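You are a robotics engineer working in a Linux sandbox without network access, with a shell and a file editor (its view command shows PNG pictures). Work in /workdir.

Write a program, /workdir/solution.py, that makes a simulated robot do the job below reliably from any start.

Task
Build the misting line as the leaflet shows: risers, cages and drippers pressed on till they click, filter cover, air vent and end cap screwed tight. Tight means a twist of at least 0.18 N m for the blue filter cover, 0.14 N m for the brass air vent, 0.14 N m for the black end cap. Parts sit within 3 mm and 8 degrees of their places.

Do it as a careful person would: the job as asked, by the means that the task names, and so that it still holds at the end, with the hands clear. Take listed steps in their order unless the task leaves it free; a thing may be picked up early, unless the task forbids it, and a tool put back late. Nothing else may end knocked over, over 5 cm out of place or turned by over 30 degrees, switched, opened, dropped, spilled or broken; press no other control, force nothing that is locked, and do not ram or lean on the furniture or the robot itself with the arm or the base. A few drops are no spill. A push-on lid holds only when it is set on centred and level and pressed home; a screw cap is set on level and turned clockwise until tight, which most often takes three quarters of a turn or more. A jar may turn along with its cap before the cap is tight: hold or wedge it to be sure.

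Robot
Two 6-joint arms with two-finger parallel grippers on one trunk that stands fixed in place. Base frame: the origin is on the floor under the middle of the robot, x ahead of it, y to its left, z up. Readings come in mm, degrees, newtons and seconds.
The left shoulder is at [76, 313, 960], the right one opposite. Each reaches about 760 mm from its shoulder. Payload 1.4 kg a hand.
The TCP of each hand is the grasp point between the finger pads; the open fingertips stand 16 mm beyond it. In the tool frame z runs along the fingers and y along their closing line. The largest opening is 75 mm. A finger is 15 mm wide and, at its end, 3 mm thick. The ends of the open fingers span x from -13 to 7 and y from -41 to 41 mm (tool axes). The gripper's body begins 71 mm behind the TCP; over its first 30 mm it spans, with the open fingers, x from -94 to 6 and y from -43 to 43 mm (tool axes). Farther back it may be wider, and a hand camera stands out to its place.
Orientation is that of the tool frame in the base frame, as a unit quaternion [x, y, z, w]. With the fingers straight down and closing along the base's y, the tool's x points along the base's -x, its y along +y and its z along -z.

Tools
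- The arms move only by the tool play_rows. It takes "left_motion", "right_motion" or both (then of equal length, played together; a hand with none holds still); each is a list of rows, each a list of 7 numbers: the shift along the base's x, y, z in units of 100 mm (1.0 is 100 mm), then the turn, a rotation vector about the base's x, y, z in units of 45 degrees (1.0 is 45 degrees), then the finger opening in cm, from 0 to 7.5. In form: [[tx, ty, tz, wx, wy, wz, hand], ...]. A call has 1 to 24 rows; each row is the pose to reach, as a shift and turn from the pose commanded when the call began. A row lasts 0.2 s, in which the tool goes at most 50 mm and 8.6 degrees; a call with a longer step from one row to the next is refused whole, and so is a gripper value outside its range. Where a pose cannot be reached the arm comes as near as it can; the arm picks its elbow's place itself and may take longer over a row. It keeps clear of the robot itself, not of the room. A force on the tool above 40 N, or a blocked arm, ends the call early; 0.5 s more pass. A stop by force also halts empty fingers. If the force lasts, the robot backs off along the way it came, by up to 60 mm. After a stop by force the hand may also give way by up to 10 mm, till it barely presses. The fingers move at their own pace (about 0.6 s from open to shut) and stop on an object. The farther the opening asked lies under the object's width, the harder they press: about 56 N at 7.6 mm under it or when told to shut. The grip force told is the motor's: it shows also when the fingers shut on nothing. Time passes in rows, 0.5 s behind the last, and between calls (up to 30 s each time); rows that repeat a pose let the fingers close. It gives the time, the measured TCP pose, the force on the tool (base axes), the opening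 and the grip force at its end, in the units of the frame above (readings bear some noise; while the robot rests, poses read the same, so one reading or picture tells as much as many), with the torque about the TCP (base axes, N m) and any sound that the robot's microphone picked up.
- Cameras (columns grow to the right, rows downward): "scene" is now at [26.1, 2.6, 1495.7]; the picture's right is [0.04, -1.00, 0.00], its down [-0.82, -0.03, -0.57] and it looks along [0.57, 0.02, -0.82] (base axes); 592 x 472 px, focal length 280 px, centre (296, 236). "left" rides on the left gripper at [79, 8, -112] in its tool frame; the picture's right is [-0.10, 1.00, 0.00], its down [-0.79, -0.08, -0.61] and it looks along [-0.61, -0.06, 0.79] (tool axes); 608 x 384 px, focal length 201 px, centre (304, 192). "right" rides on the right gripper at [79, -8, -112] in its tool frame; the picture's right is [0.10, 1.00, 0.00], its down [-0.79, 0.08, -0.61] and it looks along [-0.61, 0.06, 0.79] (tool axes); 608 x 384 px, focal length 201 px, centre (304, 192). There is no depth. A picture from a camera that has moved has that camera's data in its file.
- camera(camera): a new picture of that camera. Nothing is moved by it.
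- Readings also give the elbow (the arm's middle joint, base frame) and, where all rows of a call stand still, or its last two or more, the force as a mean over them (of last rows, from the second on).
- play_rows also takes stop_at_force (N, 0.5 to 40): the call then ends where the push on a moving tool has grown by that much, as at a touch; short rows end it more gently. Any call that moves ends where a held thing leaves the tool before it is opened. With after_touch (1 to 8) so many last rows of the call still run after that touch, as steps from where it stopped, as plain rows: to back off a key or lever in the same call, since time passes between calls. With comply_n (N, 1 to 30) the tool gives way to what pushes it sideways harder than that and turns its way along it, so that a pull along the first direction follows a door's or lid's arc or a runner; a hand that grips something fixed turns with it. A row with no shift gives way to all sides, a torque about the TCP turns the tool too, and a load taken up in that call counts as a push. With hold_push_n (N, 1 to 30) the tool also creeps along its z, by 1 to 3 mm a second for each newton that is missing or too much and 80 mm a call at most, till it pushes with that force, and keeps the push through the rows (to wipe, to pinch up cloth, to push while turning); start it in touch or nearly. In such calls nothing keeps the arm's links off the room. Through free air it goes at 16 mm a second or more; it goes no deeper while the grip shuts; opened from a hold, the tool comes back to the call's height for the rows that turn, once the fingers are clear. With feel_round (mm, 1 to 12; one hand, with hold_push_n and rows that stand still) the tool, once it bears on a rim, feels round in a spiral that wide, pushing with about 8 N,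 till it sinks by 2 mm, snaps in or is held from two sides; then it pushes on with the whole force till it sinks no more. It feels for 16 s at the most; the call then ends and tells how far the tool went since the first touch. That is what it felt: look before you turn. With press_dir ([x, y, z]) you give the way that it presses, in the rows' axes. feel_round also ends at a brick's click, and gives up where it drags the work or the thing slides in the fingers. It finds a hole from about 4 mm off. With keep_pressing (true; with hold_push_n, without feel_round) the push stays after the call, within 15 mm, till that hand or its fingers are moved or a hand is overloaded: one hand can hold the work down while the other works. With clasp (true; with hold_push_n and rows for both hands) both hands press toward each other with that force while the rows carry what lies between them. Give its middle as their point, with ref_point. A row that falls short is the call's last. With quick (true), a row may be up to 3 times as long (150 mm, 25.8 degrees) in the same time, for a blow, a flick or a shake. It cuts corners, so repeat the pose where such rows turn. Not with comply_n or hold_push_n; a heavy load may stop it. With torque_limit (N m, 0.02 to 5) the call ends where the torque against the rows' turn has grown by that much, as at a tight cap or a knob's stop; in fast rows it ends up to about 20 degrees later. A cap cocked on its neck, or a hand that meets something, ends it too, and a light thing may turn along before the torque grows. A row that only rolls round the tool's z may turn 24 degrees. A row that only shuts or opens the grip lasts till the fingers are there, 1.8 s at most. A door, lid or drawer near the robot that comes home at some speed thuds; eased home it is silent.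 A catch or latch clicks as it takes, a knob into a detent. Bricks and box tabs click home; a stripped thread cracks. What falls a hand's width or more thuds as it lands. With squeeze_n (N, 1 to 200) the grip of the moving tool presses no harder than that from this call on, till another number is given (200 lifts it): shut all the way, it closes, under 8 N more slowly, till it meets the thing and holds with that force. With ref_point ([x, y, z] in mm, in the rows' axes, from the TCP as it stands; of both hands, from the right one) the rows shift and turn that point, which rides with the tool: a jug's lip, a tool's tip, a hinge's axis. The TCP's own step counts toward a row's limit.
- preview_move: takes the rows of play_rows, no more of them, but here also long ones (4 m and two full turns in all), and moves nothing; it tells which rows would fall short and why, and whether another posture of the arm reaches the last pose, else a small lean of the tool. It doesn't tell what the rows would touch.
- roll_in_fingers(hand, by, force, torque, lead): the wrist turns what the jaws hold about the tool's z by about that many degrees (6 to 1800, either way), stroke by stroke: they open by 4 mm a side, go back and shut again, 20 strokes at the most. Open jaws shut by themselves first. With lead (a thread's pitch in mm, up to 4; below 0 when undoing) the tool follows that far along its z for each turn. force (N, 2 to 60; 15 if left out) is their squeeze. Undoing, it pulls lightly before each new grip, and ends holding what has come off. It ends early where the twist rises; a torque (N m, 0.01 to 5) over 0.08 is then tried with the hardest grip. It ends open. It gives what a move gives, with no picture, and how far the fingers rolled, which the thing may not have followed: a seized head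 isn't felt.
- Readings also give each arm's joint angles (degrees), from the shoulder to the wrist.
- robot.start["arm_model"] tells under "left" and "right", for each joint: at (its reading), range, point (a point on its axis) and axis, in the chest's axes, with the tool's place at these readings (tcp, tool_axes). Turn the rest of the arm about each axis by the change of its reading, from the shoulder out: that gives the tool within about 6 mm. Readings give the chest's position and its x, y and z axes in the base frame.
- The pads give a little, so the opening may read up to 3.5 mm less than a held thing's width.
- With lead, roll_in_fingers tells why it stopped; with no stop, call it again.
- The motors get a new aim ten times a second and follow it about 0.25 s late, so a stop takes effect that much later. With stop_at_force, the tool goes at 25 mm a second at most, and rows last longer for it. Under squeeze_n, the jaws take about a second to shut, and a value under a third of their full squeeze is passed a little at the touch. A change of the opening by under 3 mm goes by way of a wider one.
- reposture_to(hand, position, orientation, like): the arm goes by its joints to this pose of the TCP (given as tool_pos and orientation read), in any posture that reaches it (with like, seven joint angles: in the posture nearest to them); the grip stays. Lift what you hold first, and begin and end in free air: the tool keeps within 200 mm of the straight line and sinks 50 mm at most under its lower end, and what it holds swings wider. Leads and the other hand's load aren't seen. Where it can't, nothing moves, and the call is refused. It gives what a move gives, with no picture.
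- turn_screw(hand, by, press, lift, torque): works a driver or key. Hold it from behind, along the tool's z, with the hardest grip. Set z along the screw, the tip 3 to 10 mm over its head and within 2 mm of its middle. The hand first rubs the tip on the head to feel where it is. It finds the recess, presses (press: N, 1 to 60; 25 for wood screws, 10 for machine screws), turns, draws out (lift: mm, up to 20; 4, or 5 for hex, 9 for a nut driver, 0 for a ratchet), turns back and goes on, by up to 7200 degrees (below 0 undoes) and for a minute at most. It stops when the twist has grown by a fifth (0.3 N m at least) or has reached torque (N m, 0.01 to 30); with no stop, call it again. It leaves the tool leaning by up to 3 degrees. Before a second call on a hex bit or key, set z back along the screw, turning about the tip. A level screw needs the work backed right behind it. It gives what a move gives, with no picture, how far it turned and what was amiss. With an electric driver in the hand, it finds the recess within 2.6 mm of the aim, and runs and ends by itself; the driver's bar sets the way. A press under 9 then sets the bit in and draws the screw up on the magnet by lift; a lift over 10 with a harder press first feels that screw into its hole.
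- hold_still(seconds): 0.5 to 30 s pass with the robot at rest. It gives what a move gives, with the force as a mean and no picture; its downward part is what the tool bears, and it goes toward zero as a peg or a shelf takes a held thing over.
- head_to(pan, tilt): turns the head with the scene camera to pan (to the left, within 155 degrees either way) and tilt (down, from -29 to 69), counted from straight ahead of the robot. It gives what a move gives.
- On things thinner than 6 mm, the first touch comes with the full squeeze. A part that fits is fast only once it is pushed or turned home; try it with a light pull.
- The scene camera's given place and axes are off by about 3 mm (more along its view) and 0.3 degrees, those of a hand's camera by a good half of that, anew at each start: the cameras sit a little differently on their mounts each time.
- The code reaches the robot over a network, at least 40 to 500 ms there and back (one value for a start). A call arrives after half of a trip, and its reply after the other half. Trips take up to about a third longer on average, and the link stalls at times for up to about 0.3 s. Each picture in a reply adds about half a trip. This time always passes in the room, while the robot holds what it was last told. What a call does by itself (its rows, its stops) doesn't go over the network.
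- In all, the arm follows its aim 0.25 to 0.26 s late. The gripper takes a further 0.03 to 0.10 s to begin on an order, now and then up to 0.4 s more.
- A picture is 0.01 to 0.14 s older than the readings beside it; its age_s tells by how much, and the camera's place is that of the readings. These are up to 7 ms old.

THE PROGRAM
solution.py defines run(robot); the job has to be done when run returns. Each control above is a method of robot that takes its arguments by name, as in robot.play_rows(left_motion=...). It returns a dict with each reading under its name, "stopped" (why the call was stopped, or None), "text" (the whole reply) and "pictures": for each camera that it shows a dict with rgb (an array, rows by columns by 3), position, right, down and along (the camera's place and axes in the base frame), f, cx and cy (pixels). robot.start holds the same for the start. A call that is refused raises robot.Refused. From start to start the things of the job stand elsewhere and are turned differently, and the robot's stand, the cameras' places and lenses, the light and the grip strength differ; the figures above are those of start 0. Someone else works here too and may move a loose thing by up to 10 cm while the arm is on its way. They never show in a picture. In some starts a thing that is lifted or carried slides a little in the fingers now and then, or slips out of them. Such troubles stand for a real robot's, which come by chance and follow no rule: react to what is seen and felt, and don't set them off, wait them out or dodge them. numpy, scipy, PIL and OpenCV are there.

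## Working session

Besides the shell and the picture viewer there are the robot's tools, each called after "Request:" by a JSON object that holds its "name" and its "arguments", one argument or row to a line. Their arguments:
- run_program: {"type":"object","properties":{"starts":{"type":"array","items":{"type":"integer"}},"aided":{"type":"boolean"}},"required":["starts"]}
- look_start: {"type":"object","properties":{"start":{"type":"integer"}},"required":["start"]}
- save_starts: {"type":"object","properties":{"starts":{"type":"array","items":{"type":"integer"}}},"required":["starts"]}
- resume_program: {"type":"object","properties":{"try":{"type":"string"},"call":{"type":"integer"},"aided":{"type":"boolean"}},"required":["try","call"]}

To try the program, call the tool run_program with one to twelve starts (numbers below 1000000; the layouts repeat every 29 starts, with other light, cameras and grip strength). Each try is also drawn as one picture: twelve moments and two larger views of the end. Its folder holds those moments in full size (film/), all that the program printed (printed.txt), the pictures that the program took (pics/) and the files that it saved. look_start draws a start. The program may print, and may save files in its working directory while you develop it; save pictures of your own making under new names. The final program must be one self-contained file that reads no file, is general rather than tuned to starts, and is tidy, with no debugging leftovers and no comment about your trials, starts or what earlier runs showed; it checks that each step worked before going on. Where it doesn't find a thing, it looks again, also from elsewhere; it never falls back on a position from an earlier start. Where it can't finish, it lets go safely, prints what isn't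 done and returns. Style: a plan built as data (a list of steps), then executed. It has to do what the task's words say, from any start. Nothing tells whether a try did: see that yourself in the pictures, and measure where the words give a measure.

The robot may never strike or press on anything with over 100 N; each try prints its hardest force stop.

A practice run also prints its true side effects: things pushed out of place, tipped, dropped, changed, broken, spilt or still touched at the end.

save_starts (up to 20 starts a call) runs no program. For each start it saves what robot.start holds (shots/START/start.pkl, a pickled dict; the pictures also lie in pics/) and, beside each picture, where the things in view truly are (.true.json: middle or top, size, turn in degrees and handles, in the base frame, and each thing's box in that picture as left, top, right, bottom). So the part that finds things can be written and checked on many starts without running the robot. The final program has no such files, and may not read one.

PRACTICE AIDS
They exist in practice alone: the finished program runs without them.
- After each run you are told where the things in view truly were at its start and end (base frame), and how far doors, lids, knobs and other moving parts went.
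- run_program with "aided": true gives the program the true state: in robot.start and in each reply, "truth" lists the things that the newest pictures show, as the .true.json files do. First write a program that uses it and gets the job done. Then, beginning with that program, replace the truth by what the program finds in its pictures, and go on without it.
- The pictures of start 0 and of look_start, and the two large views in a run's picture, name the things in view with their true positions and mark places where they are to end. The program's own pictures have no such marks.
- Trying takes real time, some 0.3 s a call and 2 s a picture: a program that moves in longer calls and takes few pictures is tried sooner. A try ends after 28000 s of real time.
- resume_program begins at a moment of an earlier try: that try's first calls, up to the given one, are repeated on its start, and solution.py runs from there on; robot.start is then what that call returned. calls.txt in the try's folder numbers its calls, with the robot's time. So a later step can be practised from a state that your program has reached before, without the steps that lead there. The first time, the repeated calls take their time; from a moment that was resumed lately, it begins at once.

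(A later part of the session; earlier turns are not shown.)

```bash
cd /workdir; sed -n 1,560p solution.py
```

```text
"""Builds the misting line of the leaflet.

The program keeps a model of the table: every part as a simple solid, and the
errors of both arms and all cameras.  A Kalman filter corrects it with the
outlines in each picture.  PLAN, at the end, lists the steps.
Lengths are in mm, angles in radians unless a name says otherwise.
"""
import copy
import functools
import itertools
from collections import namedtuple

import cv2
import numpy as np
from scipy.spatial import ConvexHull
from scipy.spatial.transform import Rotation

DEG = np.pi / 180
UP = np.array([0.0, 0.0, 1.0])
TABLE = 740.0


# ---------------------------------------------------------------- poses

def unit(v):
    v = np.asarray(v, float)
    return v / np.maximum(np.linalg.norm(v, axis=-1, keepdims=True), 1e-9)


def skew(v):
    return np.array([[0, -v[2], v[1]], [v[2], 0, -v[0]], [-v[1], v[0], 0]])


def rot(v):
    angle = np.sqrt(np.dot(v, v)) + 1e-12
    k = skew(v) / angle
    return np.eye(3) + np.sin(angle) * k + (1 - np.cos(angle)) * k @ k


def turn_of(R):
    return Rotation.from_matrix(R).as_rotvec()


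def aiming(a, b):
    """The shortest rotation that takes direction a to direction b."""
    axis = np.cross(a, b)
    return rot(unit(axis) * np.arctan2(np.linalg.norm(axis), np.dot(a, b)))


def pose(t=(0, 0, 0), R=np.eye(3)):
    T = np.eye(4)
    T[:3, :3], T[:3, 3] = R, t
    return T


def inverse(T):
    return pose(-T[:3, 3] @ T[:3, :3], T[:3, :3].T)


def carry(T, points):
    return np.asarray(points, float) @ T[:3, :3].T + T[:3, 3]


def raised(T, height):
    return pose(UP * height) @ T


def adjoint(T):
    R = T[:3, :3]
    return np.block([[R, skew(T[:3, 3]) @ R], [0 * R, R]])


def gap(A, B):
    """Shift and turn that lead from pose A to pose B."""
    return np.r_[B[:3, 3] - A[:3, 3], turn_of(B[:3, :3] @ A[:3, :3].T)]


def moved(T, step):
    return pose(T[:3, 3] + step[:3], rot(step[3:]) @ T[:3, :3])


def swung(T, point, angle):
    """The pose turned about the plumb line through a point."""
    return pose(point, rot(UP * angle)) @ pose(-point) @ T


def tool_axes(heading, tilt, cant=0.0):
    """Fingers leaning by tilt from straight down: toward the heading and closing level, or cant to its left."""
    return rot(UP * (heading + cant)) @ rot([0, -tilt, 0]) @ rot(-UP * cant) @ np.diag([-1.0, 1.0, -1.0])


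def heading_of(T):
    return np.arctan2(-T[0, 1], T[1, 1])


def spread(level, height, lean, yaw=0.0):
    """The covariance of a pose, from deviations in mm and degrees."""
    return np.diag([level, level, height, lean * DEG, lean * DEG, yaw * DEG]) ** 2


# ---------------------------------------------------------------- solids

VAGUE = (np.nan,) * 3       # the colour of what hides things but has no usable outline


class Lathe:
    """A solid of revolution; its profile (r, z[, colour]) runs out, up and in."""

    sky = 0.28      # how much brighter its top is than its sides

    def __init__(self, colour, profile, at=(0, 0, 0), R=np.eye(3)):
        self.at, self.R, self.tone = np.array(at, float), R, colour
        self.r, self.z = np.array([p[:2] for p in profile], float).T
        self.colours = np.array([p[2] if p[2:] else colour for p in profile[1:]], float)
        self.dr, self.dz = np.diff(self.r), np.diff(self.z)
        self.middle = self.at + R[:, 2] * (self.z.min() + self.z.max()) / 2
        self.size = np.hypot(self.r.max(), np.ptp(self.z) / 2)
        self.corners = np.vstack([self.circle(r, z, 12)[0] for r, z in zip(self.r, self.z)]) @ R.T + at

    @staticmethod
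    def circle(r, z, count):
        a = np.arange(count) * 2 * np.pi / count
        return np.c_[r * np.cos(a), r * np.sin(a), z + 0 * a], np.c_[-np.sin(a), np.cos(a), 0 * a]

    def hit(self, eye, rays):
        """Distance, colour and normal where each ray meets the solid."""
        o, d = (eye - self.at) @ self.R, rays @ self.R
        r0, z0, flat = self.r[:-1], self.z[:-1], self.dz == 0
        rise, run = np.where(flat, 1, self.dz), np.where(flat, self.dr, 1)
        k, dz = self.dr / rise, d[:, 2:] + 1e-12
        ro, oo = r0 + k * (o[2] - z0), o[:2] @ o[:2]
        dd, od = (d[:, :2] ** 2).sum(1)[:, None], (d[:, :2] @ o[:2])[:, None]
        a, b = dd - (k * dz) ** 2 + 1e-12, od - ro * k * dz
        root = b * b - a * (oo - ro * ro)
        t = np.where(flat, (z0 - o[2]) / dz, (-b - np.sign(rise) * np.sqrt(np.abs(root))) / a)
        f = np.where(flat, (np.sqrt(np.abs(oo + t * (2 * od + t * dd))) - r0) / run, (o[2] + t * dz - z0) / rise)
        t = np.where((f >= 0) & (f <= 1) & (t > 1) & (flat | (root > 0)), t, np.inf)
        face, t = t.argmin(1), t.min(1)
        out = unit(o[:2] + np.minimum(t, 1e4)[:, None] * d[:, :2])
        return t, self.colours[face], unit(np.c_[out * self.dz[face, None], -self.dr[face]]) @ self.R.T

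    def outline(self, eye, step):
        """Points and tangents of the rims and of the flanks as seen from eye."""
        e = (eye - self.at) @ self.R
        lines = [self.circle(r, z, int(min(2 * np.pi * r / step, 90)))
                 for r, z in zip(self.r, self.z) if r > step]
        for r, z, dr, dz in zip(self.r, self.z, self.dr, self.dz):
            count = int(min(dz / step + 0.3, 40))
            cosine = (r + dr / dz * (e[2] - z)) / np.hypot(e[0], e[1]) if count > 0 else 1
            if abs(cosine) < 1:
                for a in np.arctan2(e[1], e[0]) + np.arccos(cosine) * np.array([1, -1]):
                    out = np.array([np.cos(a), np.sin(a), 0])
                    lines.append(segment(r * out + z * UP, dr * out + dz * UP, count))
        return [(points @ self.R.T + self.at, along @ self.R.T) for points, along in lines]

    def distance(self, points):
        p = (points - self.at) @ self.R
        wall = self.dz > 0
        out = np.hypot(p[:, :1], p[:, 1:2]) - np.maximum(self.r[:-1], self.r[1:])[wall]
        beyond = np.maximum(self.z[:-1][wall] - p[:, 2:], p[:, 2:] - self.z[1:][wall])
        return np.where((out > 0) & (beyond > 0), np.hypot(out, beyond), np.maximum(out, beyond)).min(1)


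class Block:
    """A convex solid, given by its corners."""

    sky = 0.28

    def __init__(self, colour, corners):
        self.corners, self.tone = np.array(corners, float), colour
        self.planes = np.unique(ConvexHull(self.corners).equations.round(5), axis=0)
        on = np.abs(self.corners @ self.planes[:, :3].T + self.planes[:, 3]) < 0.01
        self.edges = [(a, b - a) for (a, i), (b, j) in itertools.combinations(zip(self.corners, on), 2)
                      if (i & j).sum() >= 2]
        self.middle = (self.corners.min(0) + self.corners.max(0)) / 2
        self.size = np.linalg.norm(self.corners - self.middle, axis=1).max()

    def hit(self, eye, rays):
        normals = self.planes[:, :3]
        facing = rays @ normals.T + 1e-12
        t = -(normals @ eye + self.planes[:, 3]) / facing
        enter = np.where(facing < 0, t, -np.inf)
        first = enter.max(1)
        first[(first > np.where(facing > 0, t, np.inf).min(1)) | (first < 1)] = np.inf
        return first, np.tile(np.array(self.tone, float), (len(rays), 1)), normals[enter.argmax(1)]

    def outline(self, eye, step):
        return [segment(start, run, int(min(np.linalg.norm(run) / step + 0.7, 50))) for start, run in self.edges]

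    def distance(self, points):
        return (points @ self.planes[:, :3].T + self.planes[:, 3]).max(1)


def segment(start, run, count):
    return start + (np.arange(count)[:, None] + 0.5) / max(count, 1) * run, np.tile(unit(run), (count, 1))


def box(colour, xs, ys, zs):
    return Block(colour, list(itertools.product(xs, ys, zs)))


def rod(colour, start, end, radius):
    run = np.subtract(end, start)
    length = np.linalg.norm(run)
    return Lathe(colour, [(0, 0), (radius, 0), (radius, length), (0, length)], start, aiming(UP, unit(run)))


def lit(piece, sky):
    piece = copy.copy(piece)
    piece.sky = sky
    return piece


def shade(colour, factor=0.3):
    return tuple(factor * c for c in colour)


# ---------------------------------------------------------------- the kit

RED, GREEN, BLUE, YELLOW = (185, 62, 55), (62, 135, 62), (62, 98, 172), (215, 180, 55)
ORANGE, BRASS, WOOD, NAVY = (215, 120, 52), (190, 138, 35), (185, 148, 98), (72, 102, 155)
WHITE, GREY, DARK, BLACK = (245, 243, 240), (140, 144, 148), (82, 85, 88), (58, 58, 58)
PINE, PAPER, TABLE_TOP = (160, 131, 92), (215, 212, 196), (150, 141, 124)

# Distance of each socket from the filter, along the line.
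FILTER, VENT, END = 0, 72, 400
GREEN_PORT, YELLOW_PORT, BLUE_PORT, RED_PORTS = 130, 190, 250, (303, 345)


def riser(colour):
    return [Lathe(colour, [(0, 0), (3.7, 0), (4.75, 1.5), (4.75, 13.8), (9.5, 13.8), (9.5, 19), (6.75, 19),
                           (6.75, 75.1), (14.7, 75.1), (14.7, 78.2), (10.9, 78.2), (10.9, 87.7), (7.15, 87.7),
                           (7.15, 78, shade(colour)), (0, 78, shade(colour))])]


def manifold():
    def neck(x, body, shoulder, thread, top, bore):
        return Lathe(DARK, [(0, 11.4), (body, 11.4), (body, shoulder), (thread, shoulder), (thread, top), (bore, top),
                            (bore, 45, shade(DARK)), (0, 45, shade(DARK))], (x, 0, 0))

    pieces = [box(shade(WOOD, 0.93), (-59.5, 439.5), (-42.1, 42.1), (0, 11.4)),
              rod(shade(DARK, 0.85), (0, 0, 30), (END, 0, 30), 12), rod(ORANGE, (-52, 0, 30), (0, 0, 30), 8.1),
              neck(FILTER, 26.8, 55.8, 19.7, 72, 13.5), neck(VENT, 12.9, 52, 7.05, 63.1, 4.3),
              neck(END, 16.65, 52, 10.65, 63.9, 7.8)]
    pieces += [box(WHITE, (x - 5, x + 5), (-16.8, 16.8), (11.4, 42.6)) for x in (101, 278)]
    for x, colour in zip((GREEN_PORT, YELLOW_PORT, BLUE_PORT) + RED_PORTS, (GREEN, YELLOW, BLUE, RED, RED)):
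        pieces.append(rod(DARK, (x - 13, 0, 30), (x + 13, 0, 30), 14.35))
        pieces.append(Lathe(colour, [(0, 30), (10.4, 30), (10.4, 62), (5.3, 62), (5.3, 48, shade(colour)),
                                     (0, 48, shade(colour))], (x, 0, 0)))
    return pieces


SHAPES = {
    "manifold": manifold(),
    "leaflet": [Block(PAPER, [(x, y, z) for x in (-210, 210) for y, z in ((-96, 0), (97, 0), (49, 265))])],
    "riser block": [lit(box(PINE, (-110, 110), (-22.5, 22.5), (0, 20)), 0.57)],
    "nozzle block": [lit(box(PINE, (-65, 65), (-22.5, 22.5), (0, 20)), 0.57)],
    "seal stand": [Lathe(WOOD, [(0, 0), (24.5, 0), (24.5, 15.7), (18.9, 15.7, shade(WOOD, 0.4)),
                                (18.9, 19, shade(WOOD, 0.5)), (0, 19)])],
    "seal": [Lathe((175, 70, 58), [(22, 0.4), (27.15, 0.4), (27.15, 3.9), (22, 3.9), (22, 0.4, shade(RED))])],
    "screen": [Lathe(WHITE, [(8.85, 0.5), (12.55, 0.5), (12.55, 7.2), (11.5, 7.2), (11.5, 63, (135, 133, 125)),
                             (12.55, 63), (12.55, 69.9), (8.85, 69.9), (8.85, 0.5, shade(WHITE))])],
    "cover": [Lathe(NAVY, [(0, 0), (27.4, 0), (27.4, 19), (25.5, 19), (24.5, 69.1), (20, 78),
                           (0, 78, shade(NAVY, 1.2))])],
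    "end cap": [Lathe(BLACK, [(0, 0), (16.7, 0), (16.7, 16.9), (0, 16.9, shade(BLACK, 1.2))])],
    "vent": [Lathe(BRASS, [(0, 0), (13.45, 0), (13.45, 13.2), (12.5, 13.2), (12.5, 33.6), (5, 38), (5, 43.9),
                          (0, 43.9)])],
    "dripper": [Lathe(RED, [(0, 0), (3.7, 0), (4.75, 1.5), (4.75, 14.4), (11.9, 14.4), (11.9, 26.3), (3.1, 26.3),
                            (2.3, 35.6, BLACK), (0, 35.6, BLACK)])],
    "green riser": riser(GREEN),
    "yellow riser": riser(YELLOW),
    "blue riser": riser(BLUE),
    "nozzle": [Lathe(ORANGE, [(0, 0), (5.5, 0), (7, 2), (7, 10.2), (8.1, 10.2), (8.1, 20), (2.45, 20),
                              (2.45, 26.3), (1.3, 28.1), (0, 28.1)])],
    "spinner": [Lathe(WHITE, [(3.05, 0), (7.6, 0), (7.6, 10.1, shade(WHITE, 0.76)), (3.05, 10.1),
                              (3.05, 0, shade(WHITE))])],
    "cage": [Lathe(shade(GREY, 0.9), [(11.5, 0), (14.5, 0), (14.5, 8.7), (11.5, 8.7), (11.5, 0, shade(GREY, 0.45))]),
             Lathe(GREY, [(0, 32.8), (14.65, 32.8), (14.65, 41), (12.4, 42.7, shade(GREY, 1.15)),
                          (0, 42.7, shade(GREY, 1.15))])],
}

# The parts that come in holders, each with the place of its foot there, and those that stand on the table.
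PACKED = {"riser block": [("yellow riser", -90, 6), ("blue riser", -45, 6), ("green riser", 0, 6),
                          ("dripper", 45, 6), ("dripper", 90, 6)],
          "nozzle block": [("nozzle", x, 14) for x in (-43.3, 0, 43.3)],
          "seal stand": [("seal", 0, 15.7)]}
LOOSE = ["cover", "vent", "screen"] + ["cage"] * 3 + ["end cap"] + ["spinner"] * 3
YAWS = {"manifold": range(-130, -49, 3), "leaflet": range(-130, -49, 4), "riser block": range(0, 360, 6),
        "nozzle block": range(0, 180, 7)}


# How each part is held: the height on it of the pinch between the fingertips, and its width there.
GRIPS = {"seal": (1.5, 54.3), "screen": (60, 25), "cover": (48, 50), "end cap": (7, 33.4), "vent": (24, 24.8),
         "dripper": (20, 23.7), "green riser": (85, 21.7), "yellow riser": (85, 21.7), "blue riser": (85, 21.7),
         "nozzle": (15.2, 16.2), "spinner": (5.2, 15.3), "cage": (35, 29.4)}
PINCH = np.array([2.5, 0, 13])      # in the tool's frame


def height_of(kind):
    return max(piece.corners[:, 2].max() for piece in SHAPES[kind])


def hand_shape(width):
    """The two fingers, and the rest of the hand that its camera sees, in the tool's frame."""
    def slab(colour, side, rows):
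        return Block(colour, [(x, side * (width / 2 + y), z) for z, far, outer in rows
                              for x in (6.2, far) for y in (0.155 - 0.049 * z, outer)])

    fingers = [slab(BLACK, side, rows) for side in (1, -1) for rows in (
        [(15, -1.9, 2.85), (8, -11.7, 4.05), (-5, -24.3, 6.3), (-12, -30, 7.5)], [(-12, -30, 7.5), (-44, -56, 20.7)])]
    rest = [slab(VAGUE, side, [(-43, -60, 22), (-71, -94, 33)]) for side in (1, -1)]
    rest += [box(VAGUE, (-94, 9), (-46, 46), (-102, -57)), rod(VAGUE, (-44, 0, -240), (-44, 0, -100), 33)]
    return fingers, rest


@functools.lru_cache(maxsize=None)
def hand_points(width, lens_y):
    """Points on the edges and faces of the whole hand, to test it for room."""
    fingers, rest = hand_shape(width)
    backs = [Block(VAGUE, [(x, side * (width / 2 + y), z) for x, z, outer in ((-7, 15, 3), (-21, 0, 6), (-94, -56, 26))
                           for y in (2, outer)] + [(6, side * (width / 2 + 2), -56)]) for side in (1, -1)]
    lens = Block(VAGUE, [(x, lens_y + side * y, z) for side in (1, -1)
                         for x, y, z in ((68, 25, -118), (88, 10, -104), (103, 6, -123), (85, 25, -138))])
    blocks = fingers + backs + rest[:3] + [lens, box(VAGUE, (-15, 75), (-18, 18), (-129, -117))]
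    lines = [(block.corners, None) for block in blocks]
    for block in blocks:
        lines += block.outline(None, 4 if block in fingers else 10)
    return np.vstack([points for points, _ in lines] + [rest[3].corners])


# ---------------------------------------------------------------- pictures

CHANNELS = np.array([[0.577, 0.577, 0.577], [1.2, 0, -1.2], [-0.7, 1.4, -0.7]], np.float32)

# The stretches of outline that a picture should show of one body: place, normal, the colour step
# across it, which side the body lies on, and how the place follows a small move of the body.
Outline = namedtuple("Outline", "uv normal step side slope")
Fit = namedtuple("Fit", "score twist info pull")
FINGERS = (0, 1)    # the numbers of the hands' fingers among the solids


def picture_pose(picture):
    u, _, v = np.linalg.svd(np.c_[picture["right"], picture["down"], picture["along"]])
    return pose(picture["position"], u @ v)


class View:
    """A picture, with its colours balanced on the table's top."""

    def __init__(self, picture, camera):
        self.camera, self.pose, self.f = camera, camera.pose, picture["f"]
        self.centre = np.array([picture["cx"], picture["cy"]]) - 0.5
        self.corner = np.array(picture["rgb"].shape[1::-1]) - 1
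        self.rgb = self.balanced(np.asarray(picture["rgb"], np.float32))
        self.light = cv2.GaussianBlur((self.rgb / 255) ** 2.2, (0, 0), 0.6)
        self.slopes = {}

    def balanced(self, rgb):
        tone = np.log((rgb[2::4, 2::4] + 1) / TABLE_TOP)
        rays = self.rays(np.argwhere(tone[..., 0] < np.inf)[:, ::-1] * 4 + 2).reshape(tone.shape)
        floor = self.pose[:3, 3] + rays * (TABLE - self.pose[2, 3]) / np.minimum(rays[..., 2:], -0.01)
        table = (np.abs(floor[..., :2] - [550, 0]) < [200, 500]).all(2)
        gain = np.zeros(3)
        for tint, bright in ((0.35, 0.55), (0.15, 0.4), (0.09, 0.35)):
            plain = table & (np.ptp(tone - gain, axis=2) < tint) & (np.abs((tone - gain).mean(2)) < bright)
            gain = np.median(tone[plain], axis=0) if plain.sum() > 60 else gain
        near = cv2.GaussianBlur(np.dstack([(tone - gain) * plain[..., None], plain]), (0, 0), 5)
        gain = gain + near[..., :3] / (near[..., 3:] + 0.03)
        return rgb * cv2.resize(np.exp(-gain).astype(np.float32), rgb.shape[1::-1])

    def project(self, points):
        c = (points - self.pose[:3, 3]) @ self.pose[:3, :3]
        return c[..., :2] / np.maximum(c[..., 2:], 1) * self.f + self.centre, c[..., 2]

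    def shows(self, points):
        uv, ahead = self.project(points)
        return (ahead > 20).all() and (uv > 0).all() and (uv < self.corner).all()

    def rays(self, uv):
        return unit(np.c_[(uv - self.centre) / self.f, np.ones(len(uv))]) @ self.pose[:3, :3].T

    def slope(self, points, T):
        """Pixels that points move by, for a small shift and turn of the frame T."""
        c = carry(inverse(self.pose), points)
        lens = np.concatenate([np.broadcast_to(np.eye(2), (len(c), 2, 2)), -(c[:, :2] / c[:, 2:])[:, :, None]], 2)
        shift = lens * (self.f / c[:, 2, None, None]) @ self.pose[:3, :3].T @ T[:3, :3]
        return np.concatenate([shift, np.cross(carry(inverse(T), points)[:, None], shift)], 2)

    def match(self, line, uv, reach):
        """Offset along the normal, and quality, of the edge that lies nearest to each place."""
        s = np.arange(-reach - 0.5, reach + 0.6, 0.5)
        at, along = uv[:, None] + s[:, None] * line.normal[:, None], line.normal[:, None, ::-1] * [1, -1]
        light = sum(cv2.remap(self.light, (at + k * along).astype(np.float32), None, cv2.INTER_CUBIC,
                              borderMode=cv2.BORDER_REPLICATE) for k in (-1, 0, 1))
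        light = np.maximum(light / 3, 1e-5)
        seen, wanted = 255 * light ** (1 / 2.2) @ CHANNELS.T, line.step @ CHANNELS.T
        quality = likeness(seen[:, 2:] - seen[:, :-2], wanted[:, None], 0.12)
        edge = np.einsum("nsc,nc->ns", light[:, 2:] - light[:, :-2], wanted @ CHANNELS / (light.mean(1) + 0.01) ** 0.55)
        peak = (edge[:, 1:-1] >= edge[:, :-2]) & (edge[:, 1:-1] > edge[:, 2:])
        rank = peak * quality[:, 1:-1] * np.exp(-1.4 * (s[2:-2] / reach) ** 2)
        i, j = np.arange(len(uv)), rank.argmax(1) + 1
        a, b, c = edge[i, j - 1], edge[i, j], edge[i, j + 1]
        offset = s[j + 1] + 0.25 * np.clip((a - c) / np.minimum(a - 2 * b + c, -1e-9), -1, 1)
        before, after = light[i, j - 1].mean(1), light[i, j + 3].mean(1)
        bloom = 0.3 * (after - before) / (after + before)       # bright things look larger than they are
        return offset + bloom, quality[i, j] * (rank.max(1) > 0.02)

    def search(self, line, cov, rng, tries=400):
        """The move of a body, within cov, that lays its outline best on the picture's edges."""
        some = rng.permutation(len(line.uv))[:250]
        uv, normal, wanted = line.uv[some], line.normal[some].astype(np.float32), line.step[some] @ CHANNELS.T
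        values, vectors = np.linalg.eigh(cov)
        root = vectors * np.sqrt(np.abs(values))
        slope = (line.slope[some] @ root).reshape(-1, 6).T
        blur = np.sqrt((slope ** 2).sum() / len(uv)) / 2
        best, width = np.zeros((1, 6)), 1.3
        for count in (tries, tries // 2, tries // 3, tries // 4):
            z = np.vstack([best, best[rng.integers(len(best), size=count)] + width * rng.normal(size=(count, 6))])
            x, y = np.clip(uv + 0.5 + (z @ slope).reshape(len(z), -1, 2), 0, self.corner).astype(int).transpose(2, 0, 1)
            both = self.gradients(int(np.clip(blur * width, 1, 4)))[y, x]
            across = both[..., :3] * normal[:, :1] + both[..., 3:] * normal[:, 1:]
            fits = likeness(across, wanted.astype(np.float32), 0.15, np.linalg.norm(both, axis=2))
            best, width = z[np.argsort(0.002 * (z * z).sum(1) - fits.mean(1))[:6]], width * 0.42
        return root @ best[0]

    def gradients(self, blur):
        if blur not in self.slopes:
            down, right = np.gradient(cv2.GaussianBlur(self.rgb @ CHANNELS.T, (0, 0), blur) * 2 * blur, axis=(0, 1))
            self.slopes[blur] = np.dstack([right, down])
        return self.slopes[blur]

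    def settle(self, line, twist, cov):
        """Fits a body's outline from a first guess; also tells how much the picture knows of its pose."""
        rows = np.einsum("nk,nkj->nj", line.normal, line.slope)
        rows = np.c_[rows, 0.15 * line.side, 0.06 * line.normal]    # the whole outline may be swollen or displaced
        prior = np.eye(9)
        prior[:6, :6] = np.linalg.inv(cov + spread(0.02, 0.02, 0.02, 0.02))
        x = np.r_[twist, 0, 0, 0]
        for reach, tolerance in ((2.5, 1.2), (2, 0.7), (1.5, 0.5), (1.5, 0.4)):
            shift = line.slope @ x[:6]
            offset, quality = self.match(line, line.uv + shift, reach)
            offset += (shift * line.normal).sum(1)
            for _ in range(2):
                weight = quality / (1 + ((offset - rows @ x) / tolerance / 1.5) ** 2) ** 2
                weight *= min(1, 120 / (weight.sum() + 1)) / 0.35 ** 2
                info, pull = rows.T * weight @ rows, rows.T * weight @ offset
                x = np.linalg.solve(info + prior, pull)
        close = np.minimum(quality / 0.5, 1) * np.exp(-((offset - rows @ x) / 0.8) ** 2)
        through = info[:6, 6:] @ np.linalg.inv(info[6:, 6:] + np.eye(3))
        return Fit(close @ contrast(line) / (contrast(line).sum() + 100), x[:6],
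                   info[:6, :6] - through @ info[6:, :6], pull[:6] - through @ pull[6:])

    def fit(self, line, cov, rng, enough=0.62):
        best = self.settle(line, np.zeros(6), cov)
        if best.score < enough:
            best = max(best, self.settle(line, self.search(line, cov, rng), cov), key=lambda fit: fit.score)
        return best


def contrast(line):
    return np.minimum(np.linalg.norm(line.step, axis=1), 70)


def likeness(seen, wanted, share, strength=None):
    """0 to 1: how well a colour gradient agrees with the expected step."""
    size = np.linalg.norm(wanted, axis=-1)
    along = np.maximum((seen * wanted).sum(-1) / size, 0)
    strength = np.linalg.norm(seen, axis=-1) if strength is None else strength
    return (along / (strength + 2)) ** 2 * np.tanh(along / (4 + share * size))


def resemblance(rgb, colour):
    """0 to 1 for each pixel: how much more it looks like the colour than like the table."""
    def nearness(colour, luma, chroma):
        d = np.log((rgb + 12) / np.add(colour, 12, dtype=np.float32))
        mean = d.mean(-1)
        return np.exp(-0.5 * (((d - mean[..., None]) ** 2).sum(-1) / chroma ** 2 + (mean / luma) ** 2))

    near = nearness(colour, 0.3, 0.08 + 0.45 * np.log(np.add(colour, 12)).std())
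    return near / (near + nearness(TABLE_TOP, 0.25, 0.06) + 0.15)


def cast(solids, eye, rays):
    """Distance, number and colour of the first of the solids, (pieces, pose), that each ray meets."""
    depth = np.where(rays[:, 2] < -0.02, (TABLE - eye[2]) / np.minimum(rays[:, 2], -0.02), 1e4)
    who, rgb = np.full(len(rays), -1), np.tile(np.array(TABLE_TOP, float), (len(rays), 1))
    for number, (pieces, T) in enumerate(solids):
        o, d = carry(inverse(T), eye), rays @ T[:3, :3]
        for piece in pieces:
            to = piece.middle - o
            clear = to @ to - piece.size ** 2
            near = np.flatnonzero(d @ to > (np.sqrt(clear) if clear > 0 else -np.inf))
            if len(near):
                t, colour, normal = piece.hit(o, d[near])
                first = t < depth[near]
                near = near[first]
                depth[near], who[near] = t[first], number
                rgb[near] = colour[first] * (0.72 + piece.sky * normal[first] @ T[2, :3])[:, None]
    return depth, who, rgb


def outlines(view, solids, numbers):
    """For each numbered solid, the Outline that the view should show, or None."""
    eye, points, tangents, owner = view.pose[:3, 3], [np.zeros((0, 3))], [np.zeros((0, 3))], []
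    for number in numbers:
        pieces, T = solids[number]
        o = carry(inverse(T), eye)
        for piece in pieces:
            distance = max(np.linalg.norm(piece.middle - o) - piece.size / 2, 40)
            step = np.clip(piece.size * view.f / distance / 6, 1.2, 3.5) * distance / view.f
            for p, t in piece.outline(o, step):
                points.append(carry(T, p))
                tangents.append(t @ T[:3, :3].T)
                owner += [number] * len(p)
    points, tangents, owner = np.vstack(points), np.vstack(tangents), np.array(owner, int)
    uv, ahead = view.project(points)
    keep = (ahead > 20) & (uv > 4).all(1) & (uv < view.corner - 4).all(1)
    points, tangents, owner, uv = points[keep], tangents[keep], owner[keep], uv[keep]
    normal = unit(view.project(points + 0.01 * tangents)[0] - uv)[:, ::-1] * [-1, 1]
    across = uv + np.array([-1.6, -0.4, 0.4, 1.6])[:, None, None] * normal
    depth, who, rgb = (a.reshape(4, len(uv), *a.shape[1:]) for a in cast(solids, eye, view.rays(across.reshape(-1, 2))))
    distance, step = np.linalg.norm(points - eye, axis=1), rgb[2] - rgb[1]
    size, crowd = np.linalg.norm(step, axis=1), np.linalg.norm(rgb[[0, 3]] - rgb[[1, 2]], axis=2).max(0)
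    side = 1.0 * (who[1] == owner) - (who[2] == owner)
    clean = ((np.abs(depth[1:3].min(0) - distance) < 2 + 0.03 * distance) & (who[1:3] == owner).any(0)
             & (size > np.where(side, 14, 0.33 * np.linalg.norm(rgb[1:3], axis=2).max(0))) & (crowd < 0.45 * size))
    clean &= ~((who[1:3] != owner) & np.isin(who[1:3], FINGERS)).any(0)
    found = []
    for number in numbers:
        k = clean & (owner == number)
        found.append(Outline(uv[k], normal[k], step[k], side[k], view.slope(points[k], solids[number][1]))
                     if k.sum() >= 8 else None)
    return found


# ---------------------------------------------------------------- the model of the table

STANDING, IN_HOLE = spread(3, 0.1, 0.2, 2), spread(0.7, 0.2, 2.5)
WORK_AREA = np.mgrid[300:930:3, -540:540:3].transpose(1, 2, 0).astype(np.float32)


class Body:
    """A part, holder or camera whose pose, given in its parent's frame, the filter estimates."""

    def __init__(self, world, kind):
        self.world, self.kind, self.pieces = world, kind, SHAPES.get(kind, [])
        self.slot = world.enrol(self, 6)
        self.parent = self.local = self.slack = self.score = self.home = None
        self.misses, self.not_at, self.sure, self.fitted = 0, [], True, False

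    @property
    def known(self):
        return self.local is not None and (self.parent is None or self.parent.known)

    @property
    def held(self):
        return any(arm.load is self for arm in self.world.arms)

    @property
    def pose(self):
```

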